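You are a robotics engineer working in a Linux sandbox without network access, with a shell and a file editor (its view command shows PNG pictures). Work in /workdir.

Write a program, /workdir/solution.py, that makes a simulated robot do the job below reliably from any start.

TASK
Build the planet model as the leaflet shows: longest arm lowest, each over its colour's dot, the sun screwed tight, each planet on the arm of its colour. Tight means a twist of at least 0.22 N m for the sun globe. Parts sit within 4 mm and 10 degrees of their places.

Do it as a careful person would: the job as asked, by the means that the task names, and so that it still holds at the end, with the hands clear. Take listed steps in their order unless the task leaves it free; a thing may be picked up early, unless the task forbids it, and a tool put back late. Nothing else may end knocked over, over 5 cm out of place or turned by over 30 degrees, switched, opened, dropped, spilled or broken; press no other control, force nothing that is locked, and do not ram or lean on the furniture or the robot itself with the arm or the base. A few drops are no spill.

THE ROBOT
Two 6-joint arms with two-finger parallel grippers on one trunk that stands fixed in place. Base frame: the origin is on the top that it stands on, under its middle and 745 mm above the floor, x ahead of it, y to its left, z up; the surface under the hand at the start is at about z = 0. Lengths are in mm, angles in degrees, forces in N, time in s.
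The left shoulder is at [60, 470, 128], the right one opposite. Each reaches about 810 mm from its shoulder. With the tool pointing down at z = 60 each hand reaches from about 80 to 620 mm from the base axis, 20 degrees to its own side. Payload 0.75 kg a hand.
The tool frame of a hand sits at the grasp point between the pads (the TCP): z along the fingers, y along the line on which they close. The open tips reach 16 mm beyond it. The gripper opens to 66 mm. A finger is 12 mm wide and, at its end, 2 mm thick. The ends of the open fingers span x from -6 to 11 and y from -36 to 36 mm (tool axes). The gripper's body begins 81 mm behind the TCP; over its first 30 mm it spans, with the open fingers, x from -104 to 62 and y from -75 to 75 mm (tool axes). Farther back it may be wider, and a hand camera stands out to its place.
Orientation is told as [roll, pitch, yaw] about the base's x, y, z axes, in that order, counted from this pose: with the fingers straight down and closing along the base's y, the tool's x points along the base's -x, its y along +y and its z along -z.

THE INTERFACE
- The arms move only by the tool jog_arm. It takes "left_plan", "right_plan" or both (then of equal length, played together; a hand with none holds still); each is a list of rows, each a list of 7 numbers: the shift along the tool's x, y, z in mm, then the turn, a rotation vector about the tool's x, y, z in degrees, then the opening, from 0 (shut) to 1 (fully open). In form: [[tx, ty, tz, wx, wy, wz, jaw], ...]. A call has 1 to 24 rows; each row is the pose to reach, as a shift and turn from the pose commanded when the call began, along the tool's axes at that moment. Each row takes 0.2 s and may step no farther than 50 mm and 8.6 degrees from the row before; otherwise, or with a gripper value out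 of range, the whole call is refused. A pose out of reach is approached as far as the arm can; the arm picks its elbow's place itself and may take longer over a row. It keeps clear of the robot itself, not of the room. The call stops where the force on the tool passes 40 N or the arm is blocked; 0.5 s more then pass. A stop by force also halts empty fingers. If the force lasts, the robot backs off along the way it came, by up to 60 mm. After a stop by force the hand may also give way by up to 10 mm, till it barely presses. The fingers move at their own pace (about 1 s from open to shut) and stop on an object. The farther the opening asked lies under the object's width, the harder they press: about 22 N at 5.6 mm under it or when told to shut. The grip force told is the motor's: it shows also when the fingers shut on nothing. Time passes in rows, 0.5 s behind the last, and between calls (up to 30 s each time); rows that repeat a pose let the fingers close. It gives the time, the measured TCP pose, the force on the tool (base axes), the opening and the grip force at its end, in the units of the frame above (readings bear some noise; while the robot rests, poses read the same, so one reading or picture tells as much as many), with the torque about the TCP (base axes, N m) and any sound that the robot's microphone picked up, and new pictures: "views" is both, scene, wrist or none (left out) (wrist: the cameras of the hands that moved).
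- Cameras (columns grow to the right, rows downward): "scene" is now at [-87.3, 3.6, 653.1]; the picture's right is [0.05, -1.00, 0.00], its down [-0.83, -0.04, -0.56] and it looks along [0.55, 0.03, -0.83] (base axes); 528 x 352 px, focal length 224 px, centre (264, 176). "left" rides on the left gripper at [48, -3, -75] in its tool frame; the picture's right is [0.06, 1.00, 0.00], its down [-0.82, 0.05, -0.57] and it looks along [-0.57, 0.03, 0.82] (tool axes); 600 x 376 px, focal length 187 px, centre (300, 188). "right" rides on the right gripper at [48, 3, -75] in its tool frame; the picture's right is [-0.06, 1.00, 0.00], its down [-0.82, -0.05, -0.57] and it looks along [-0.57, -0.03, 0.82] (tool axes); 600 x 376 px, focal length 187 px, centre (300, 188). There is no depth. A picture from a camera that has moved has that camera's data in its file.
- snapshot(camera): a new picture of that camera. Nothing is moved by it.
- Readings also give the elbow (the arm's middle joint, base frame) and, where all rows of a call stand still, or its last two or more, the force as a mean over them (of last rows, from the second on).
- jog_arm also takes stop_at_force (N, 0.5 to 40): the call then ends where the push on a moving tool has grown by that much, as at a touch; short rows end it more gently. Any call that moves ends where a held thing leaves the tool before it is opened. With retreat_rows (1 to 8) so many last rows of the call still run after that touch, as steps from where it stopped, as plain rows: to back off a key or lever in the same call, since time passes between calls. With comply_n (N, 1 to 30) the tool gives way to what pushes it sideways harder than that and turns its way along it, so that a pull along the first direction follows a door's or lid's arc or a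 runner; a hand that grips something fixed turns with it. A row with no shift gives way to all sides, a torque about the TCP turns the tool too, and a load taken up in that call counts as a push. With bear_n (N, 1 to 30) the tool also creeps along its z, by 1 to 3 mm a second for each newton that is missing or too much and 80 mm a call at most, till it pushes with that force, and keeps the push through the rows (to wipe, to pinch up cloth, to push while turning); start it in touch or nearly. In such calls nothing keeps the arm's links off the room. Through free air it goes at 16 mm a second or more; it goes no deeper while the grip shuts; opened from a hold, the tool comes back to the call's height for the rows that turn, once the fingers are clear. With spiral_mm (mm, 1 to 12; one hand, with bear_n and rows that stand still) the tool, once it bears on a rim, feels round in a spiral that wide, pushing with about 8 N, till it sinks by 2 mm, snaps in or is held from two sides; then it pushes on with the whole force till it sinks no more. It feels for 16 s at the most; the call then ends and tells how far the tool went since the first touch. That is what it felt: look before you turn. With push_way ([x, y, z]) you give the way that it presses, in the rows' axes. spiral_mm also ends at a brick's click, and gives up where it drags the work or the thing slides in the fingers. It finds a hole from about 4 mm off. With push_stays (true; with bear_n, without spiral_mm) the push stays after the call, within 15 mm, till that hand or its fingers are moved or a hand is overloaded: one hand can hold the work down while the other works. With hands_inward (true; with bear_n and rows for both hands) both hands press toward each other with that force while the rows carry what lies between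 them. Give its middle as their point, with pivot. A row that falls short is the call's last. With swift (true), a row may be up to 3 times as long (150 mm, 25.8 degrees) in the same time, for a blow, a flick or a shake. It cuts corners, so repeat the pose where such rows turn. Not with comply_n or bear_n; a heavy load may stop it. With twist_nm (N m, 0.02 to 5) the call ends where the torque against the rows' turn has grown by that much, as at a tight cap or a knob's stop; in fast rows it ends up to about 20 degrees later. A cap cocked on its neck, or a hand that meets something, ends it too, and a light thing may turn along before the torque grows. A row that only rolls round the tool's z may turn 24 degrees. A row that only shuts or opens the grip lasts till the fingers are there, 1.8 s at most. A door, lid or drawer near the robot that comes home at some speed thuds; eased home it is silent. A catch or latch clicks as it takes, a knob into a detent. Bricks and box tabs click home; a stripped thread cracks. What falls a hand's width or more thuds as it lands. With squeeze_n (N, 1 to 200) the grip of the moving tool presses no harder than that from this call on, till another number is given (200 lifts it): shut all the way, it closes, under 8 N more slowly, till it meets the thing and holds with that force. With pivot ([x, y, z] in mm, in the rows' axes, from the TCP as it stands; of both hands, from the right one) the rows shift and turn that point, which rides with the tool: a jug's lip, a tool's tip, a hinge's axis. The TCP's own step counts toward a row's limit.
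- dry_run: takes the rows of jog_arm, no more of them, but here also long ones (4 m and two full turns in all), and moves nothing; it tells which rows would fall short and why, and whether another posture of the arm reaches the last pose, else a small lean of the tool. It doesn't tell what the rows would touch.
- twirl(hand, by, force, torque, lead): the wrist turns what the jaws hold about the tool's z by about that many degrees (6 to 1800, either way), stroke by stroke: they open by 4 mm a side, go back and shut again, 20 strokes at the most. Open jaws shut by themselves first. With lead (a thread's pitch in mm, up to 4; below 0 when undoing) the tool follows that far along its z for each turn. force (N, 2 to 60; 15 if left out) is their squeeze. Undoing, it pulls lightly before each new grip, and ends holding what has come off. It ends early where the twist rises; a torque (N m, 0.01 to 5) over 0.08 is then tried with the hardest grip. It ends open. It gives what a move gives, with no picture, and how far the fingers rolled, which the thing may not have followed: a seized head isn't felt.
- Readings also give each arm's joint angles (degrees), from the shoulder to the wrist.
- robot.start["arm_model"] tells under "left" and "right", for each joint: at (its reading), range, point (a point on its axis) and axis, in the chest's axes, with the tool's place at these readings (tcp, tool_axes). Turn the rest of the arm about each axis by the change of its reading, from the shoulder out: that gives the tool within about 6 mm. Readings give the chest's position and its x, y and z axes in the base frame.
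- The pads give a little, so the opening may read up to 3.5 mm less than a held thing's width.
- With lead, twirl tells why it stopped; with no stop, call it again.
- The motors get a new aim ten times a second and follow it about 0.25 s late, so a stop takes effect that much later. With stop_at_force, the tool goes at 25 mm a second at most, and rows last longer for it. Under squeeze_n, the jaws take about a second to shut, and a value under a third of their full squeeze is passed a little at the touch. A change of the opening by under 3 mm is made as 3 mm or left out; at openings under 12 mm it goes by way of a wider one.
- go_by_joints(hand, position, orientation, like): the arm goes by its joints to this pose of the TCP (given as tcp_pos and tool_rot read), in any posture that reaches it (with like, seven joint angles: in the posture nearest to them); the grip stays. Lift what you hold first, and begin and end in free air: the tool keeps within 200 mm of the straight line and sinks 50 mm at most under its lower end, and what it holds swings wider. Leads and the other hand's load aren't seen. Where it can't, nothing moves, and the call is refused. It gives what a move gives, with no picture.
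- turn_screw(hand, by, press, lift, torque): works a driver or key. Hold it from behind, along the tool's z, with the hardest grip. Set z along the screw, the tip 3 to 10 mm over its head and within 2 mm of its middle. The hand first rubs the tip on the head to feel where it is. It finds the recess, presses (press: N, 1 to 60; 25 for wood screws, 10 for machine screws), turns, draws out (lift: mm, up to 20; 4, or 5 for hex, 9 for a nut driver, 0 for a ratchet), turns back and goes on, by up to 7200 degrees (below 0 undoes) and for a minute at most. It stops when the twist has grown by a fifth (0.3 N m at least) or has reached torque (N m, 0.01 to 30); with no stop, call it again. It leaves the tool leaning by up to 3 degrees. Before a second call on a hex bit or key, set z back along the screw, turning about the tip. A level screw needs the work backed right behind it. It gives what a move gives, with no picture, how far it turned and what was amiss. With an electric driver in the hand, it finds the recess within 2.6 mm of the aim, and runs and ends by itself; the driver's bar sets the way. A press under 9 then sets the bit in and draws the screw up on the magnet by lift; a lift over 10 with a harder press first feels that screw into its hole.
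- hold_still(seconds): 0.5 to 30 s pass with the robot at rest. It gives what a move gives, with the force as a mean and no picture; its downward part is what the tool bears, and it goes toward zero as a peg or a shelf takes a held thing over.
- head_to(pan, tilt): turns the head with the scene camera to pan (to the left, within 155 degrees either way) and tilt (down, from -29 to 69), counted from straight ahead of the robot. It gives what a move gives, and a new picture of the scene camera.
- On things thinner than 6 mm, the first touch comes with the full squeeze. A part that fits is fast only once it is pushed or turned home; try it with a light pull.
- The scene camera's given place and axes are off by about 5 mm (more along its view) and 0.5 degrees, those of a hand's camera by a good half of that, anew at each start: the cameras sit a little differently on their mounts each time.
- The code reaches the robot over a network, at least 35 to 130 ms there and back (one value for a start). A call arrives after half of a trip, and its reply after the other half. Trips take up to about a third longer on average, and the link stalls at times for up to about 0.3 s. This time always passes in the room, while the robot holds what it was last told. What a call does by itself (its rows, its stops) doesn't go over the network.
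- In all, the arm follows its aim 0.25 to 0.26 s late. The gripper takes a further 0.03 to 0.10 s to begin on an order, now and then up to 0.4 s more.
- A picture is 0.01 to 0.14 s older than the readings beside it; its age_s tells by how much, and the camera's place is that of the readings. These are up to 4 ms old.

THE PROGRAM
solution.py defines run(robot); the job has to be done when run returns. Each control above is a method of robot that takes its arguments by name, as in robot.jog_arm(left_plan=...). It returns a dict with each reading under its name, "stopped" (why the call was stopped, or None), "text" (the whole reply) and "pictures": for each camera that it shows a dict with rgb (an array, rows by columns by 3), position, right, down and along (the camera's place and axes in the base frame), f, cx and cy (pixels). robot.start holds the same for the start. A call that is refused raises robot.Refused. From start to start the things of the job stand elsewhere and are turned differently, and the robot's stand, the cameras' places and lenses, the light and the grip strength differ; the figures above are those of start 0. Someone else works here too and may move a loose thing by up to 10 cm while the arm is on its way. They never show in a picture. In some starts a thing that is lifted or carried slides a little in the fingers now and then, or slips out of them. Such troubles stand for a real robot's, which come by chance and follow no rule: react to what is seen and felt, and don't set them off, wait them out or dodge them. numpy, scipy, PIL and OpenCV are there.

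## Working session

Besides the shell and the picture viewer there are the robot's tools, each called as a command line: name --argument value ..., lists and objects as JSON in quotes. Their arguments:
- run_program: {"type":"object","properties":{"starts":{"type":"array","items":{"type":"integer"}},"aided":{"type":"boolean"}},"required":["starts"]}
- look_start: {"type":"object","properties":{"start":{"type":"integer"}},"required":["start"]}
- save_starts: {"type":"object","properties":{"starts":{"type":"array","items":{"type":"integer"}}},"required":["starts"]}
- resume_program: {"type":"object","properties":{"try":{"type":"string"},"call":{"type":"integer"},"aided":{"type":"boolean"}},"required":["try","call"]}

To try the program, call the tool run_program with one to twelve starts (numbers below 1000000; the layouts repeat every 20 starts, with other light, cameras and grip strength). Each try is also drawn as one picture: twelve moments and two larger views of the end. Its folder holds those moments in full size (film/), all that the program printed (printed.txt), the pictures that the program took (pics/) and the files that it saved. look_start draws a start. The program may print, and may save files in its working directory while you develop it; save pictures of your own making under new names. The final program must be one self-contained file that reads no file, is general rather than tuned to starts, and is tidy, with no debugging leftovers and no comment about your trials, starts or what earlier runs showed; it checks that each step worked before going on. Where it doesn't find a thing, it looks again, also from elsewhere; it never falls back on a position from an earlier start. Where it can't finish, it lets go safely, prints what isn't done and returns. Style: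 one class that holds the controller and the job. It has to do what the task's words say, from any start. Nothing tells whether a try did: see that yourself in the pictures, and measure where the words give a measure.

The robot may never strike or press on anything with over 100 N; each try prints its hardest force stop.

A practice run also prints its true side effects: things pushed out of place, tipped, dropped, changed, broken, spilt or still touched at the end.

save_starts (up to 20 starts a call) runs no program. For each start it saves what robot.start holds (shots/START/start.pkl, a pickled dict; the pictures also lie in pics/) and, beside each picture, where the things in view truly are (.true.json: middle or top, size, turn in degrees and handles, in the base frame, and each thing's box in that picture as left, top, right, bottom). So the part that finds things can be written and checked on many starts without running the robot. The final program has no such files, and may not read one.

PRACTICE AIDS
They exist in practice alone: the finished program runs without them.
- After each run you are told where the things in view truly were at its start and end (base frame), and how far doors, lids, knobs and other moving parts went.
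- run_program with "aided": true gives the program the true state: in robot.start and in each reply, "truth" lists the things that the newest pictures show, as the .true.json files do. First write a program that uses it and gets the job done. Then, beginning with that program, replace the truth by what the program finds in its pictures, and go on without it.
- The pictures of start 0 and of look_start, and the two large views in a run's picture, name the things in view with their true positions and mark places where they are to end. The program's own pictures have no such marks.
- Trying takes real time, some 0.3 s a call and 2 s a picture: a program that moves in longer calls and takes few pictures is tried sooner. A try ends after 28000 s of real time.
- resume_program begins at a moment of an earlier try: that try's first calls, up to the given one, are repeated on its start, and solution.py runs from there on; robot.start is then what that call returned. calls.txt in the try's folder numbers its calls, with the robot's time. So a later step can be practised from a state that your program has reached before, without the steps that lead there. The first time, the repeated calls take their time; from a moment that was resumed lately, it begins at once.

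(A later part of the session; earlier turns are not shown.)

```bash
cd /workdir && cat src/00_head.py src/10_motion.py
```

```text
"""Builds the planet model: eight arms on the post, the sun on top, a planet on each arm.

Lengths are in mm and angles in degrees. Poses are 4 x 4 matrices.
"""
import re

import cv2
import numpy as np
from numpy.linalg import inv, norm
from scipy import ndimage
from scipy.optimize import least_squares
from scipy.spatial.transform import Rotation

UP = np.array([0.0, 0.0, 1.0])
JOINTS = [0, 1, 3, 4, 5, 6]
# how far each joint misses its aim when it is nudged
JOINT_SCATTER = np.array([0.06, 0.12, 0.15, 0.1, 0.12, 0.12])
SHOULDER = {"left": np.array([60.0, 470.0, 128.0]), "right": np.array([60.0, -470.0, 128.0])}
# within this distance of a shoulder or the mast, the hand may meet the robot's own body
NEAR_BODY = 215.0
# sections of a finger in the tool's axes: z, from x, to x, from y, to y (y from the pad outward)
FINGER = [(16, -2, 9, 0, 1.5), (-48, -26, 28, 2, 26), (-81, -21, 21, 2, 27)]
# the outline of an open finger's end as the hand's camera sees it, and the x at which the pads grip best
FINGERTIP = np.array([[-8.4, 33, -24], [-1.65, 33, 16], [8.65, 33, 16], [14.55, 39.8, -8]])
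FINGERTIPS, PAD_MIDDLE = np.array([FINGERTIP, FINGERTIP[::-1] * [1, -1, 1]]), 2.0
# the gripper as boxes (from, to) in the tool's axes, mirrored in y; the first five ride with the fingers
GRIPPER = np.array([
    [[-3, 0, 8], [9.5, 4, 16]], [[-6, 0, 0], [12, 6, 8]], [[-11, 0, -16], [16, 12, 0]], [[-19, 0, -32], [22, 19, -16]],
    [[-26, 0, -81], [28, 27, -32]], [[-22, 0, -105], [22, 75, -81]], [[20, 0, -95], [62, 14, -72]],
    [[-110, 0, -135], [-20, 28, -90]], [[-42, 0, -240], [42, 42, -100]]], float)

DISC_RADIUS, DISC_TOP = 100.0, 18.0
HEX_TOP, POST_TOP = 102.0, 119.0
BOARD_TOP, HOLDER_TOP = 8.0, 22.0
# the globes' board: half its size, and its holders
BOARD = np.array([150.0, 120.0])
HOLDERS = np.array([[x, y, HOLDER_TOP] for x in (-100, 0, 100) for y in (-80, 0, 80)])
DOT_RADIUS = 8.8
# colour: (direction on the disc, distance of the dot from the post, colour of the dot)
DOTS = {
    "purple": (0, 86, (60, 45, 120)), "teal": (180, 86, (55, 140, 135)),
    "yellow": (120, 86, (160, 140, 50)), "orange": (300, 86, (165, 95, 45)),
    "red": (60, 86, (150, 45, 35)), "blue": (240, 86, (35, 80, 150)),
    "white": (0, 62, (170, 165, 150)), "grey": (180, 62, (100, 95, 90)),
}

# colour: (distance from the hub to the cup, height of the cup's rim), lowest arm first
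ARMS = {"purple": (156, 94.8), "teal": (140, 83.6), "yellow": (124, 72.5), "orange": (108, 61.3),
        "red": (92, 50.2), "blue": (79, 39.0), "white": (66, 27.9), "grey": (53, 16.7)}
HUB_RADIUS, HUB_HEIGHT, HUB_FLATS, BORE_RADIUS, STACK_PITCH = 13.9, 11.0, 24.2, 7.08, 11.1
CUP_RADIUS, CUP_HEIGHT = 5.75, 14.0
# colour: radius
GLOBES = {"purple": 13.5, "teal": 14.0, "yellow": 16.4, "orange": 19.5, "red": 8.9, "blue": 11.45, "white": 10.9,
          "grey": 7.95, "sun": 24.0}
PEG_LENGTH, NECK_LENGTH, RING_RADIUS = 12.0, 14.0, 27.0
# the wrist's stroke in screwing, and the twist (N m) that the sun is tightened to
STROKE, TWIST = 280.0, 0.33
# how far from its arm's direction the hand may stand off a planet's cup, to keep clear of the sun
APPROACH = {"grey": 45, "white": 95, "blue": 105}
BASE, SUN = ("base", "dark"), ("globe", "sun")
PLANETS = [("globe", colour) for colour in reversed(ARMS)]
PARTS = [("arm", colour) for colour in ARMS] + [SUN] + PLANETS
# material: (hue, its spread, least saturation), with the disc's white dot as neutral
HUES = {"purple": (82, 11, 0.55), "teal": (178, 16, 0.35), "yellow": (-83.5, 5, 0.55), "orange": (-56, 8, 0.55),
        "red": (-11, 15, 0.5), "blue": (130, 16, 0.5), "brass": (-72, 17, 0.65), "sun": (-76, 7, 1.45),
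        "green": (180, 40, 0.4)}
MARKINGS = {"red": ["white"], "blue": ["white", "green"]}


def rot(vector):
    """Rotation matrix of a rotation vector."""
    return cv2.Rodrigues(np.radians(np.asarray(vector, float)))[0]


def rotvec(matrix):
    """Rotation vector of a rotation matrix."""
    m = matrix[:3, :3]
    v = np.array([m[2, 1] - m[1, 2], m[0, 2] - m[2, 0], m[1, 0] - m[0, 1]]) / 2
    if np.trace(m) < -0.9:
        return np.degrees(cv2.Rodrigues(np.ascontiguousarray(m))[0].ravel())
    return np.degrees(v * np.arctan2(norm(v), (np.trace(m) - 1) / 2) / max(norm(v), 1e-12))


def frame(place=(0, 0, 0), turn=(0, 0, 0)):
    """Pose from a place and a rotation vector or matrix."""
    pose = np.eye(4)
    pose[:3, :3] = rot(turn) if np.ndim(turn) == 1 else turn
    pose[:3, 3] = place
    return pose


def nudge(six):
    return frame(six[:3], six[3:6])


def apply(pose, points):
    return np.asarray(points, float) @ pose[:3, :3].T + pose[:3, 3]


def unit(vectors):
    vectors = np.asarray(vectors, float)
    return vectors / np.maximum(norm(vectors, axis=-1, keepdims=True), 1e-9)


def heading(angle):
    angle = np.radians(angle)
    return np.stack([np.cos(angle), np.sin(angle), 0 * angle], -1)


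def azimuth(vector):
    return np.degrees(np.arctan2(vector[1], vector[0]))


def wrap(angle):
    return (angle + 180) % 360 - 180


def tool_turn(direction, lean):
    """Fingers down, then tipped toward `direction` by `lean`; the hand's camera trails behind."""
    return rot([0, 0, direction]) @ rot([0, -lean, 0]) @ np.diag([-1.0, 1.0, -1.0])


def soft(value, width):
    """A smooth step from 0 to 1 at value 0."""
    return 0.5 + 0.5 * np.tanh(value / width)


def across(direction):
    """Two unit vectors at right angles to a direction, or to each of many."""
    first = unit(np.cross(direction, [0.36, 0.48, -0.8]) + 1e-7)
    return np.stack([first, unit(np.cross(direction, first))], -2)


def pointed(pose, axis):
    """A pose after the smallest turn about its origin that takes its z to this axis."""
    pivot = np.cross(pose[:3, 2], axis) + 1e-9 * pose[:3, 0]
    return frame(pose[:3, 3], rot(unit(pivot) * np.degrees(np.arctan2(norm(pivot), pose[:3, 2] @ axis))) @ pose[:3, :3])


def tilt(pose):
    return np.degrees(np.arccos(np.clip(pose[2, 2], -1, 1)))


def circle(radius, height=0.0, count=24):
    return heading(np.arange(count) * 360 / count) * radius + UP * height


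def solids_of(part):
    """A part as convex solids (material, corners, radius of a ball); an earlier one hides a later one.

    A rim is a sharp edge on a hub's top, a far rim the one that shows through its bore.
    An arm's origin is under its hub, with x toward its cup. A globe's is its centre, with its peg down.
    """
    kind, colour = part

    def rod(material, radius, low, high, x=0.0, count=24):
        return material, np.vstack([circle(radius, low, count), circle(radius, high, count)]) + [x, 0, 0], 0

    if kind == "base":
        return [("dot " + name, heading(angle) * distance + circle(DOT_RADIUS, DISC_TOP, 36), 0)
                for name, (angle, distance, _) in DOTS.items()]
    if kind == "arm":
        reach, height = ARMS[colour]
        bar = np.array([[x, y, z] for x in (10, reach + 3.7) for y in (-3.6, 3.6) for z in (0, 3)])
        bore = heading(np.arange(30, 360, 60.0)) * BORE_RADIUS
        return [("hole in " + colour, circle(3.2, height) + [reach, 0, 0], 0),
                rod(colour, CUP_RADIUS, height - CUP_HEIGHT, height, reach), rod("brass", 2, 3, height - 13, reach, 12),
                ("rim", bore + UP * HUB_HEIGHT, 0), ("far rim", bore, 0), ("rim", circle(HUB_RADIUS, HUB_HEIGHT, 36), 0),
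                rod("brass", HUB_RADIUS, 0, HUB_HEIGHT, count=36), (colour, bar, 0)]
    radius = GLOBES[colour]
    ball = (colour, np.zeros((1, 3)), radius)
    if colour == "sun":
        return [("brass", *ball[1:]), rod("brass", 10, -radius - NECK_LENGTH, 0)]
    tip = -radius - PEG_LENGTH
    peg = ("brass", np.vstack([circle(3, -radius), circle(3, tip + 1), circle(2.2, tip)]), 0)
    if colour != "yellow":
        return [ball, peg]
    dome = [circle(radius * np.cos(angle), radius * np.sin(angle), 36) for angle in np.radians(np.arange(3, 90, 8))]
    return [(colour, np.vstack(dome), 0), rod(None, RING_RADIUS, -0.8, 0.8, count=36), ball, peg]


def screens_of(part, pose):
    """A part's solids at a pose, as things that only hide others."""
    return [(None, apply(pose, corners), radius) for material, corners, radius in solids_of(part) if "rim" not in str(material)]


def spheres_of(part):
    """A part as rows of spheres (x, y, z, radius), in the same frame as its solids."""
    kind, colour = part
    if kind == "base":
        groups = [(np.linspace([0, 0, 25], [0, 0, 98], 10), 7), ([[0, 0, 108], [0, 0, POST_TOP - 4.5]], 4.5)]
    elif kind == "arm":
        reach, height = ARMS[colour]
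        groups = [(circle(8.5, 5.5, 6), 5.5), (np.linspace([17, 0, 0.5], [reach, 0, 0.5], reach // 7), 3.5),
                  (np.linspace([reach, 0, 3], [reach, 0, height - 13], int(height // 7)), 3),
                  ([[reach, 0, height - 9], [reach, 0, height - 5]], 6.5)]
    else:
        radius = GLOBES[colour]
        groups = [([[0, 0, 0]], radius), (-UP * np.array([[radius + 3], [radius + 9]]), 3)]
        groups += {"yellow": [(circle(RING_RADIUS - 2.5, 0, 24), 2.5)],
                   "sun": [(circle(6, 4 - radius - NECK_LENGTH, 8), 4)]}.get(colour, [])
    return np.vstack([np.c_[points, np.full(len(points), radius)] for points, radius in groups])


def placed(part, pose):
    spheres = spheres_of(part)
    return np.c_[apply(pose, spheres[:, :3]), spheres[:, 3]]


def lowest(part, pose):
    """Height of a part's lowest point."""
    return min(apply(pose, corners)[:, 2].min() - radius for _, corners, radius in solids_of(part))


def foot_of(colour):
    """The end of a globe's peg or neck, in its own frame."""
    return -UP * (GLOBES[colour] + (NECK_LENGTH if colour == "sun" else PEG_LENGTH))


def slant_of(axis):
    """How far a held globe's foot is turned toward the hand's camera, for its axis in the tool's frame."""
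    return np.degrees(np.arctan2(-axis[0], -axis[2]))


def least_slant(colour):
    """The slant from which the hand's camera sees a held globe's foot."""
    return 19.0 if colour == "sun" else 3 + 1.3 * GLOBES[colour]


def backed(tool, distance):
    return tool @ frame([0, 0, -distance])


def raised(pose, height):
    return frame(UP * height) @ pose


def name_of(part):
    return "the sun" if part == SUN else f"the {part[1]} {part[0]}"


class Trouble(Exception):
    """A step could not be done."""


class PlanetModelBuilder:
    """The controller of both arms and the job that it does."""

    def __init__(self, robot):
        self.robot = robot
        self.reading = robot.start
        self.chain, self.mount, self.first_angles, self.errors, self.white = {}, {}, {}, {}, {}
        self.command, self.jaw, self.drag = {}, {}, {}
        self.base, self.lost_base, self.leeway = None, False, 24.0
        # loose parts in the room's frame, mounted parts in the base's frame, each hand's part in its tool's frame
        self.loose, self.mounted, self.held = {}, {}, {}
        self.board, self.failed_grips, self.trouble = None, [], None
        self.ready, self.tight = False, False
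        # how many pictures in a row have failed to show the held part well
        self.unseen = 0
        for hand in SHOULDER:
            model = robot.start["arm_model"][hand]
            chest = np.array([0.0, 0.0, SHOULDER[hand][2]])
            axes = unit(np.array(model["axis"])[JOINTS])
            left, _, right = np.linalg.svd(np.array(model["tool_axes"]).T)
            tool = frame(model["tcp"] + chest, left @ right)
            self.chain[hand] = (np.array(model["at"])[JOINTS], np.array(model["point"])[JOINTS] + chest,
                                axes, tool, np.array(model["range"])[JOINTS])
            self.mount[hand] = inv(tool) @ self.stated_camera(robot.start["pictures"][hand])
            # the joints' offsets (6), the arm's shift (3) and the camera's offset on its mount (6)
            self.errors[hand] = np.zeros(15)
            self.first_angles[hand] = self.command[hand] = self.joints(hand)
            self.jaw[hand] = 1.0
            self.drag[hand] = np.zeros((2, 6))

    # ------------------------------------------------------------------ kinematics

    def forward(self, hand, angles, jacobian=False):
        """Tool pose as the robot reckons it and, if asked, its change per degree of each joint."""
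        rest, points, axes, tool, _ = self.chain[hand]
        pose, lines = np.eye(4), []
        for point, axis, angle in zip(points, axes, angles - rest):
            lines.append((pose[:3, :3] @ point + pose[:3, 3], pose[:3, :3] @ axis))
            turn = rot(axis * angle)
            pose = pose @ frame(point - turn @ point, turn)
        pose = pose @ tool
        if not jacobian:
            return pose
        points, axes = np.array(lines).transpose(1, 0, 2)
        return pose, np.vstack([np.radians(np.cross(axes, pose[:3, 3] - points)).T, axes.T])

    def inverse(self, hand, pose, seed):
        """Joint angles near `seed` for which the robot reckons this pose; None if there are none."""
        angles = np.array(seed, float)
        for _ in range(25):
            now, jacobian = self.forward(hand, angles, True)
            error = np.r_[pose[:3, 3] - now[:3, 3], rotvec(pose[:3, :3] @ now[:3, :3].T)]
            if abs(error).max() < 1e-3:
                return angles
            step = np.linalg.lstsq(jacobian, error, rcond=1e-6)[0]
            angles += step * min(1.0, 30 / abs(step).max())
        return None

    def true_pose(self, hand, angles, errors=None):
        """Where the tool truly is at these joint readings."""
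        errors = self.errors[hand] if errors is None else errors
        return frame(errors[6:9]) @ self.forward(hand, angles + errors[:6])

    def true_angles(self, hand, pose, seed):
        """Joint readings near `seed` at which the tool truly has this pose, or None."""
        errors = self.errors[hand]
        angles = self.inverse(hand, frame(-errors[6:9]) @ pose, seed + errors[:6])
        return None if angles is None else angles - errors[:6]

    def posture(self, hand, pose, margin=6.0):
        """Joint readings for a true pose, elbow up and clear of the limits; None if it is out of reach."""
        wrist = pose[:3, 3] - 200 * pose[:3, 2] - SHOULDER[hand]
        if not (100 < norm(wrist[:2]) and norm(wrist) < 601 - 2 * margin):
            return None
        axes, limits = self.chain[hand][2], self.chain[hand][4]
        seed = np.array([azimuth(wrist) * axes[0, 2], 0, 90, 0, 80, 0])
        straight, jacobian = self.forward(hand, seed, True)
        left = straight[:3, :3].T @ pose[:3, :3]
        seed[5] = np.degrees(np.arctan2(left[1, 0] - left[0, 1], left[0, 0] + left[1, 1])) * (jacobian[3:, 5] @ straight[:3, 2])
        angles = self.true_angles(hand, pose, seed)
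        if angles is None:
            return None
        angles = wrap(angles)
        inside = (angles > limits[:, 0] + margin) & (angles < limits[:, 1] - margin)
        return angles if inside.all() and angles[4] > 12 and abs(angles[3]) < 75 else None

    def joints(self, hand):
        """Joint readings, refined by the finer reading of the tool's pose."""
        roll, pitch, yaw = self.reading[hand + "_tool_rot"]
        turn = rot([0, 0, yaw]) @ rot([0, pitch, 0]) @ rot([roll, 0, 0]) @ tool_turn(0, 0)
        coarse = np.array(self.reading[hand + "_joint angles"])[JOINTS]
        fine = self.inverse(hand, frame(self.reading[hand + "_tcp_pos"], turn), coarse)
        return coarse if fine is None else fine

    def tool(self, hand):
        return self.true_pose(hand, self.joints(hand))

    # ------------------------------------------------------------------ motion

    def dead_band(self, hand, angles):
        """How far a joint's command must lead it to move it down (first row) or up (second row)."""
        pose, jacobian = self.forward(hand, angles, True)
        weight = -np.degrees(jacobian[2] + np.cross(jacobian[3:].T, np.radians(-120 * pose[:3, 2]))[:, 2]) / 1000
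        low = [-0.19, min(-5.7 * weight[1], -0.5), -0.9, -0.12 - 5 * weight[3], -0.22 - 6 * weight[4], -0.2]
        high = [0.16, 0.35 - 1.35 * weight[1], 0.15, 0.14 - 5 * weight[3], 0.22 - 6 * weight[4], 0.18]
        return np.array([low, high]) + self.drag[hand]

    def send(self, hand, commands, look=False, **options):
        """Plays a list of joint commands as rows of jog_arm."""
        rows, last = [], self.command[hand]
        for angles in commands:
            for count in range(1, 200):
                poses = [self.forward(hand, each) for each in np.linspace(last, angles, count + 1)]
                steps = [inv(start) @ end for start, end in zip(poses, poses[1:])]
                if all(norm(step[:3, 3]) < 46 and norm(rotvec(step)) < 8 for step in steps) and abs(angles - last).max() < 20 * count:
                    break
            rows += list(np.linspace(last, angles, count + 1)[1:])
            last = angles
        while rows:
            size = -(-len(rows) // -(-len(rows) // 22))
            batch, rows = rows[:size], rows[size:]
            origin = inv(self.forward(hand, self.command[hand]))
            steps = [origin @ self.forward(hand, angles) for angles in batch]
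            plan = [[*map(float, step[:3, 3]), *map(float, rotvec(step)), float(self.jaw[hand])] for step in steps]
            views = "wrist" if look and not rows else "none"
            self.reading = self.robot.jog_arm(**{hand + "_plan": plan}, views=views, **options)
            self.command[hand] = batch[-1]
            reason = self.reading["stopped"] or ("out of reach" in self.reading["text"] and "out of reach")
            if reason:
                self.take_command(hand)
                raise Trouble(f"the {hand} hand was stopped: {reason}")
        return self.view(hand) if look else None

    def take_command(self, hand):
        """Gives a hand an absolute order to stay where it is, so that its command is known exactly."""
        angles = self.joints(hand)
        angles = angles + self.dead_band(hand, angles).mean(0)
        pose = self.forward(hand, angles)
        turn = Rotation.from_matrix(pose[:3, :3] @ tool_turn(0, 0)).as_euler("xyz", degrees=True)
        try:
            self.reading = self.robot.go_by_joints(hand=hand, position=pose[:3, 3].tolist(), orientation=turn.tolist(),
                                                   like=np.insert(angles, 2, 0).tolist())
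        except self.robot.Refused as refusal:
            self.note("refused", refusal)
        self.command[hand] = angles

    def follow(self, hand, path, look=False, rest=0, **options):
        """Takes the joints along a path, leading each one by its friction in the way that it goes."""
        now = self.joints(hand)
        lead, commands = self.command[hand] - now, []
        for index, angles in enumerate(path):
            low, high = self.dead_band(hand, angles)
            change = angles - now
            moving = abs(change) > 0.015
            before, lead = lead, np.where(moving, np.where(change > 0, high, low), np.clip(lead, low + 0.05, high - 0.05))
            if index == 0 and abs(lead - before).max() > 0.7:
                commands += [now + before + (lead - before) * share for share in (0.45, 0.8)]
            now = np.where(moving, angles, now)
            commands.append(now + lead)
        return self.send(hand, commands + commands[-1:] * rest, look, **options)

    def swing(self, hand, start, goal):
        """A path of small steps that is straight in the joints' angles."""
        way = np.array([self.forward(hand, angles)[:3, 3] for angles in np.linspace(start, goal, 6)])
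        turn = norm(rotvec(inv(self.forward(hand, start)) @ self.forward(hand, goal)))
        count = int(max(norm(np.diff(way, axis=0), axis=1).sum() / 30, abs(goal - start).max() / 7, turn / 6.5)) + 1
        return list(np.linspace(start, goal, count + 1)[1:])

    def above(self, hand, angles, height):
        """Joint readings with the tool that much higher, drawn in or out as far as its reach demands."""
        pose = raised(self.true_pose(hand, angles), height)
        inward = unit((SHOULDER[hand] - pose[:3, 3]) * [1, 1, 0])
        for shift in (0, 15, -15, 30, -30, 50, -50, 75, 100, 130):
            found = self.posture(hand, frame(inward * shift) @ pose, 2.0)
            if found is not None and abs(found - angles).max() < 90:
                return found
        return angles

    def exit_from(self, hand, angles, level):
        """Waypoints from a pose up to a level and out of the robot's own way, where the hand can turn freely."""
        pose = self.true_pose(hand, angles)
        way = [angles, self.above(hand, angles, level - pose[2, 3]) if level > pose[2, 3] + 5 else angles]
        pose = self.true_pose(hand, way[-1])
        outward = (pose[:3, 3] - SHOULDER[hand]) * [1, 1, 0]
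        outside = self.posture(hand, frame(unit(outward) * (NEAR_BODY - norm(outward))) @ pose, 2.0) if norm(outward) < NEAR_BODY else None
        return way if outside is None else way + [outside]

    def travel(self, hand, pose, look=False):
        """Goes to a pose through free air, rising on the way as far as the things in the room demand."""
        goal, now = self.posture(hand, pose, 2.0), self.joints(hand)
        if goal is None:
            raise Trouble(f"the {hand} hand can't reach {np.round(pose[:3, 3])}")
        obstacles, best = self.obstacles(), (-np.inf, None)
        for level in (0, 130, 160, 190, 220, 250, 290):
            way = self.exit_from(hand, now, level) + self.exit_from(hand, goal, level)[::-1]
            legs = [self.swing(hand, start, end) for start, end in zip(way, way[1:])]
            room = min(self.room(hand, self.true_pose(hand, angles), obstacles) for angles in way[1:2] + sum(legs[1:-1], []))
            if room > best[0] + 2:
                best = (room, sum(legs, []))
            if room > 18:
                break
        path = [now]
        for angles in best[1]:
            path += [angles] if abs(angles - path[-1]).max() > 1e-6 else []
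        ending = [goal + (path[max(len(path) - 2, 0)] - goal) * share for share in (0.4, 0.1, 0)]
        return self.follow(hand, path[1:-1] + ending, look, rest=1)

    def glide(self, hand, pose, step=10.0, look=False, **options):
        """Goes to a pose in a straight line, `step` mm a row."""
        start, angles = self.tool(hand), self.joints(hand)
        shift, turn = pose[:3, 3] - start[:3, 3], rotvec(pose[:3, :3] @ start[:3, :3].T)
        count = int(max(norm(shift) / step, norm(turn) / min(6, step))) + 1
        shares = np.linspace(0, 1, count + 1)[1:]
        if norm(shift) / count > 3:
            shares = np.r_[shares[:-1], 1 - 0.4 / count, 1 - 0.12 / count, 1]
        path = []
        for share in shares:
            angles = self.true_angles(hand, frame(start[:3, 3] + shift * share, rot(turn * share) @ start[:3, :3]), angles)
            if angles is None:
                raise Trouble(f"the {hand} hand can't reach {np.round(pose[:3, 3])}")
            path.append(angles)
        return self.follow(hand, path, look, **options)

    def point_jacobian(self, hand, point):
        """Change of a point of the tool, and of the tool's turn, per degree of each joint."""
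        tool, jacobian = self.forward(hand, self.joints(hand) + self.errors[hand][:6], True)
        jacobian[:3] += np.radians(np.cross(jacobian[3:].T, tool[:3, :3] @ np.asarray(point, float))).T
        return jacobian

    def settle(self, hand, pose, point=(0, 0, 0), within=0.35, height=1.5, turn=1.0, tries=6):
        """Creeps until a point of the tool lies where `pose` puts it; returns what is left, level."""
        scale = np.array([1 / within, 1 / within, 1 / height, 1 / turn, 1 / turn, 1 / turn])
        for attempt in range(tries + 1):
            now, tool = self.joints(hand), self.tool(hand)
            error = np.r_[apply(pose, point) - apply(tool, point), rotvec(pose[:3, :3] @ tool[:3, :3].T)]
            if attempt == tries or max(norm((error * scale)[:2]), abs(error * scale)[2:].max()) < 1 + 0.12 * attempt:
                break
            jacobian = self.point_jacobian(hand, point) * scale[:, None]
            best = (np.inf, None)
            for free in np.array(np.meshgrid(*[[False, True]] * 6)).reshape(6, -1).T[1:]:
                change = np.zeros(6)
                change[free] = np.linalg.lstsq(jacobian[:, free], error * scale, rcond=None)[0]
                scatter = (norm(jacobian, axis=0) * JOINT_SCATTER)[free]
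                cost = norm(jacobian @ change - error * scale) ** 2 + 0.4 * norm(scatter) ** 2
                best = min(best, (cost, change), key=lambda pair: pair[0])
            self.follow(hand, [now + best[1]])
            self.learn_drag(hand, now, best[1])
        return norm(error[:2])

    def learn_drag(self, hand, before, wanted):
        """Corrects the dead band by what a small free move of the joints fell short or overshot."""
        missed = wanted - (self.joints(hand) - before)
        for joint in np.nonzero(abs(wanted) > 0.015)[0]:
            side = int(wanted[joint] > 0)
            self.drag[hand][side, joint] += np.clip(0.25 * missed[joint], -0.06, 0.06)
        self.drag[hand] = np.clip(self.drag[hand], -0.3, 0.3)

    def sink(self, hand, depth, point=(0, 0, 0), step=1.0, **options):
        """Lowers a point of the tool by the shoulder alone, which leaves it in line; returns its height."""
        now, slope = self.joints(hand), self.point_jacobian(hand, point)[2, 1]
        count = int(abs(depth) / step) + 1
        self.follow(hand, [now - np.eye(6)[1] * depth / slope * share for share in np.linspace(0, 1, count + 1)[1:]], **options)
        return apply(self.tool(hand), point)[2]

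    def grip(self, hand, opening, look=False, **options):
        """Sets the fingers' opening in mm and returns what they reached."""
        self.jaw[hand] = float(np.clip(opening / 66, 0, 1))
        self.send(hand, [self.command[hand]] * 2, look, **options)
        return self.reading[hand + "_gripper_width"]

    def note(self, *words):
        pass

    def checkpoint(self, part):
        pass
```

```bash
cd /workdir && cat src/20_camera.py
```

```text
    # ------------------------------------------------------------------ cameras

    @staticmethod
    def stated_camera(picture):
        left, _, right = np.linalg.svd(np.array([picture["right"], picture["down"], picture["along"]]).T)
        return frame(picture["position"], left @ right)

    def view(self, camera):
        """The newest picture of a camera, with the joint readings that go with it."""
        picture = self.reading["pictures"][camera]
        view = {"camera": camera, "image": picture["rgb"].astype(np.float32), "f": picture["f"],
                "middle": np.array([picture["cx"], picture["cy"]]) - 0.5, "pose": self.stated_camera(picture)}
        if camera != "scene":
            view["angles"] = self.inverse(camera, view["pose"] @ inv(self.mount[camera]), self.joints(camera))
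            view["width"] = self.reading[camera + "_gripper_width"]
            self.place_view(view)
        return view

    def place_view(self, view):
        hand = view["camera"]
        view["tool"] = self.true_pose(hand, view["angles"])
        view["pose"] = view["tool"] @ self.mount[hand] @ nudge(self.errors[hand][9:])

    def look(self, camera):
        self.reading = {**self.reading, **self.robot.snapshot(camera=camera)}
        return self.view(camera)

    @staticmethod
    def project(view, points):
        local = (np.asarray(points) - view["pose"][:3, 3]) @ view["pose"][:3, :3]
        return local[..., :2] / np.maximum(local[..., 2:], 1.0) * view["f"] + view["middle"]

    @staticmethod
    def rays(view, pixels):
        flat = (np.asarray(pixels, float) - view["middle"]) / view["f"]
        return unit(np.concatenate([flat, np.ones(flat.shape[:-1] + (1,))], -1) @ view["pose"][:3, :3].T)

    def on_level(self, view, pixels, height):
        """Where the rays through these pixels meet a level plane."""
        rays, eye = self.rays(view, pixels), view["pose"][:3, 3]
        return eye + rays * (height - eye[2]) / np.minimum(rays[..., 2:], -0.02)

    @staticmethod
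    def sample(image, pixels):
        """Values of a picture at sub-pixel places; NaN outside it."""
        flat = pixels.reshape(-1, 2)[:, ::-1].T
        layers = image.reshape(image.shape[:2] + (-1,))
        values = [ndimage.map_coordinates(layers[..., i], flat, order=1, cval=np.nan) for i in range(layers.shape[2])]
        return np.stack(values, -1).reshape(pixels.shape[:-1] + image.shape[2:])

    # ------------------------------------------------------------------ the base

    @staticmethod
    def dot_places():
        return np.array([heading(angle) * radius + UP * DISC_TOP for angle, radius, _ in DOTS.values()])

    def search_base(self, view, near, span):
        """Rough pose of the base within `span` of a place, by its dark disc and its ring of dots."""
        cell, half = 2.0, span + 110
        grid = np.mgrid[-half:half:cell, -half:half:cell]
        points = np.stack([near[0] + grid[1], near[1] + grid[0], np.full_like(grid[0], DISC_TOP)], -1)
        plan = cv2.GaussianBlur(np.nan_to_num(self.sample(view["image"], self.project(view, points))), (0, 0), 1.2)
        red, blue, top = plan[..., 0], plan[..., 2], plan.max(2)
        navy = (blue > red * 1.15 + 1) & (top < 95) & (blue > 16)
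        wood = (red > blue * 1.2) & (top > 45)
        if navy.sum() < 500:
            return None
        radius = np.hypot(*np.mgrid[-55:56, -55:56]) * cell
        disc = cv2.filter2D(np.float32(navy - 1.5 * wood), -1, np.float32(radius < 97), borderType=0)
        disc += 2 * cv2.filter2D(np.float32(1.0 * wood - navy), -1, np.float32(radius > 101), borderType=0) * 0.5
        row, column = np.unravel_index(disc.argmax(), disc.shape)
        ground = np.median(plan[navy], 0)
        shade = plan / (plan.sum(2, keepdims=True) + 1e-3)
        bright = np.clip(norm(plan - ground, axis=2) / 40, 0, 1) * (top > 1.3 * ground.max())
        around = cv2.blur(np.float32(navy), (15, 15))
        maps = [np.pad(cv2.dilate(np.float32(bright * np.minimum(around * 3, 1) * np.exp(
            -(norm(shade - np.array(colour) / sum(colour), axis=2) / 0.1) ** 2)), np.ones((3, 3))), 60)
            for _, _, colour in DOTS.values()]
        best = (0, None)
        for angle in range(0, 360, 2):
            cells = np.round(self.dot_places() @ rot([0, 0, angle]).T / cell).astype(int)
            score = sum(m[row + y + 50:row + y + 71, column + x + 50:column + x + 71] for m, (x, y, _) in zip(maps, cells))
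            score = cv2.GaussianBlur(score, (0, 0), 1)
            if score.max() > best[0]:
                y, x = np.unravel_index(score.argmax(), score.shape)
                place = [near[0] - half + (column + x - 10) * cell, near[1] - half + (row + y - 10) * cell, 0]
                best = (score.max(), frame(place, [0, 0, angle]))
        return best[1] if best[0] > 1.5 else None

    def find_dots(self, view, base, reach):
        """Indices and exact pixels of the dots that show, searched within `reach` of where `base` puts them."""
        spokes = heading(np.arange(0, 360, 15.0))
        radii = np.arange(DOT_RADIUS - reach, DOT_RADIUS + reach, 0.25)
        basis, every = np.c_[spokes[:, :2], np.ones(len(spokes))], np.arange(len(spokes))
        indices, pixels = [], []
        for index, middle in enumerate(self.dot_places()):
            good = np.zeros(1)
            for _ in range(2):
                lines = self.sample(view["image"], self.project(view, apply(base, middle + radii[:, None] * spokes[:, None])))
                if np.isnan(lines).any():
                    good = np.zeros(1)
                    break
                inner = np.median(lines[:, :3].reshape(-1, 3), 0)
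                outer = np.median(lines[:, -8:-4].reshape(-1, 3), 0)
                share = (lines - outer) @ (inner - outer) / (norm(inner - outer) ** 2 + 1e-6)
                edge = np.argmax(share < 0.5, 1)
                good = (edge > 2) & (edge < len(radii) - 7) & (norm(inner - outer) > 20)
                edge = np.clip(edge, 1, len(radii) - 7)
                good &= norm(lines[every, edge + 6] - outer, axis=1) < 0.3 * norm(inner - outer)
                if good.sum() < 10:
                    break
                found = radii[edge] - 0.25 * (0.5 - share[every, edge]) / (share[every, edge - 1] - share[every, edge] + 1e-9)
                for _ in range(3):
                    circle = np.linalg.lstsq(basis[good], found[good], rcond=None)[0]
                    miss = abs(found - basis @ circle)
                    good &= miss < max(0.35, 2.5 * np.median(miss[good]))
                middle = middle + [circle[0], circle[1], 0]
            if good.sum() >= 14 and abs(circle[2] - DOT_RADIUS) < 0.9:
                indices.append(index)
                pixels.append(self.project(view, apply(base, middle)))
        return np.array(indices, int), np.array(pixels).reshape(-1, 2)

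    def sight_base(self, view, guess, tilt=0.02):
        """Fits the base to the dots in one picture; returns its pose there and the dots, or None."""
        pose = guess
        for reach in (7, 5, 4):
            indices, pixels = self.find_dots(view, pose, reach)
            if len(indices) < 3:
                return None
            dots = self.dot_places()[indices]

            def misses(six):
                seen = self.project(view, apply(guess @ nudge(six), dots)) - pixels
                return np.r_[seen.ravel(), six * [0.002, 0.002, tilt / 3, tilt, tilt, 0.002]]

            fit = least_squares(misses, np.zeros(6), loss="soft_l1", f_scale=0.2)
            pose = guess @ nudge(fit.x)
        good = norm(fit.fun[:-6].reshape(-1, 2), axis=1) < 0.5
        return (pose, indices[good], pixels[good]) if good.sum() >= 3 else None

    def find_fingertips(self, views):
        """Pixels of the open fingers' corners, which stand dark against all that passes behind them."""
        light = np.percentile([view["image"].mean(2) for view in views], 75, axis=0) ** 2
        view = {**views[0], "pose": self.mount[views[0]["camera"]]}
        points = np.linspace(FINGERTIPS[:, :-1], FINGERTIPS[:, 1:], 12)[2:-2]
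        normals = unit(np.diff(self.project(view, FINGERTIPS), axis=1))[..., ::-1] * [1, -1]
        normals *= np.sign((normals[0, 0] * (view["middle"] - self.project(view, FINGERTIP[0]))).sum())

        def pixels(guesses, places):
            return np.array([self.project({**view, "pose": view["pose"] @ frame(guess[:3], [0, 0, guess[3]])}, places)
                             for guess in guesses])

        def contrast(guesses, gap):
            lines = pixels(guesses, points)
            step = self.sample(light, lines + gap * normals) - self.sample(light, lines - gap * normals)
            return step.mean((1, 2, 3))

        guess = np.zeros(4)
        for gap, spread in ((5, 1.0), (2, 0.3), (1, 0.1)):
            guess = self.climb(lambda trials: contrast(trials, gap), guess, np.array([2.5, 2.5, 5, 1]) * spread)[0]
        return pixels([guess], FINGERTIPS)[0]

    def solve_calibration(self, hand, sightings, fingertips):
        """Fits the arm's errors and the base's places to the dots and fingertips as they were seen.

        Returns the cost, the errors and the base's last place.
        """
        guesses = {sighting["stand"]: sighting["base"] for sighting in sightings}
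        spread = np.r_[0.6, 0.6, 0.6, 3, 3, 3, 15, 15, 15, 3, 3, 4, 0.35, 0.35, 0.35, np.full(3 * len(guesses), 80)]
        first = self.forward(hand, self.first_angles[hand])

        def base_of(values, stand):
            x, y, yaw = values[15 + 3 * stand:][:3]
            return frame(guesses[stand][:3, 3] * [1, 1, 0] + [x, y, 0], [0, 0, azimuth(guesses[stand][:3, 0]) + yaw])

        def misses(values):
            out = [values / spread, (self.true_pose(hand, self.first_angles[hand], values) - first)[:3, 3] / 3]
            mount = self.mount[hand] @ nudge(values[9:15])
            out.append((self.project({**sightings[0], "pose": mount}, FINGERTIPS) - fingertips).ravel() / 0.4)
            for sighting in sightings:
                pose = self.true_pose(hand, sighting["angles"], values) @ mount
                dots = apply(base_of(values, sighting["stand"]), self.dot_places()[sighting["dots"]])
                out.append((self.project({**sighting, "pose": pose}, dots) - sighting["pixels"]).ravel() / 0.2)
            return np.concatenate(out)

        start = np.r_[self.errors[hand], np.zeros(3 * len(guesses))]
        fit = least_squares(misses, least_squares(misses, start, x_scale=spread, max_nfev=6).x,
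                            loss="soft_l1", f_scale=2.0, x_scale=spread, max_nfev=8)
        return 2 * fit.cost, fit.x[:15], base_of(fit.x, sightings[-1]["stand"])

    def park(self, hand):
        self.travel(hand, frame([330, np.sign(SHOULDER[hand][1]) * 420, 290], tool_turn(0, 0)))

    def calibrate(self, hand, fingertips):
        """Looks at the base from several sides and postures to learn where the hand and its camera truly are."""
        sightings, cost = [], 0.0
        # turn of the view, its slant from the vertical, its distance, and the sideways tip of the hand
        for turn, slant, distance, tip in ((0, 30, 330, 0), (-55, 25, 300, 10), (-100, 15, 270, -8), (-30, 45, 330, -15),
                                           (0, 15, 260, 0), (35, 45, 330, 15), (100, 15, 270, 8), (55, 25, 300, -10)):
            middle = self.base[:3, 3]
            direction = azimuth(middle - SHOULDER[hand]) + turn
            eye = middle + distance * (UP * np.cos(np.radians(slant)) - heading(direction) * np.sin(np.radians(slant)))
            for back in range(0, 200, 20):
                place = eye - back * unit((middle - SHOULDER[hand]) * [1, 1, 0])
                sight = unit(middle - place)
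                side = unit(np.cross(sight, heading(direction)))
                aim = frame(place, np.c_[-side, np.cross(sight, -side), sight]) @ frame(turn=[-18, 0, 0])
                pose = aim @ frame(turn=[0, 0, tip]) @ inv(self.mount[hand])
                if self.posture(hand, pose) is not None:
                    break
            else:
                continue
            view = self.travel(hand, pose, look=True)
            sightings, cost = self.add_sighting(view, sightings, cost, fingertips)
        if len(sightings) < 4:
            raise Trouble(f"the {hand} camera doesn't see the base")
        self.white[hand] = np.nanmedian([sighting["white"] for sighting in sightings], 0)

    def add_sighting(self, view, sightings, cost, fingertips):
        """Takes a picture of the base into the calibration, allowing that the base may have been moved."""
        hand, rough = view["camera"], self.search_base(view, self.base[:3, 3], 140)
        seen = None if rough is None else self.sight_base(view, rough)
        if not seen or len(seen[1]) < 4:
            self.note("no sighting", hand)
            return sightings, cost
        colours = dict(zip(seen[1], self.sample(cv2.blur(view["image"], (3, 3)), seen[2])))
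        new = {**view, "image": None, "base": seen[0], "dots": seen[1], "pixels": seen[2],
               "white": colours.get(list(DOTS).index("white"), np.full(3, np.nan))}
        stand = sightings[-1]["stand"] if sightings else 0
        choices = [sightings + [{**new, "stand": stand}]]
        fits = [self.solve_calibration(hand, choices[0], fingertips)]
        if sightings and fits[0][0] > cost + 80:
            choices.append(sightings + [{**new, "stand": stand + 1}])
            fits.append(self.solve_calibration(hand, choices[1], fingertips))
        pick = int(len(fits) > 1 and fits[1][0] < fits[0][0] - 60)
        cost, self.errors[hand], self.base = fits[pick]
        self.note("sighting", hand, len(seen[1]), [round(fit[0]) for fit in fits], self.base[:2, 3], self.errors[hand])
        return choices[pick], cost
```

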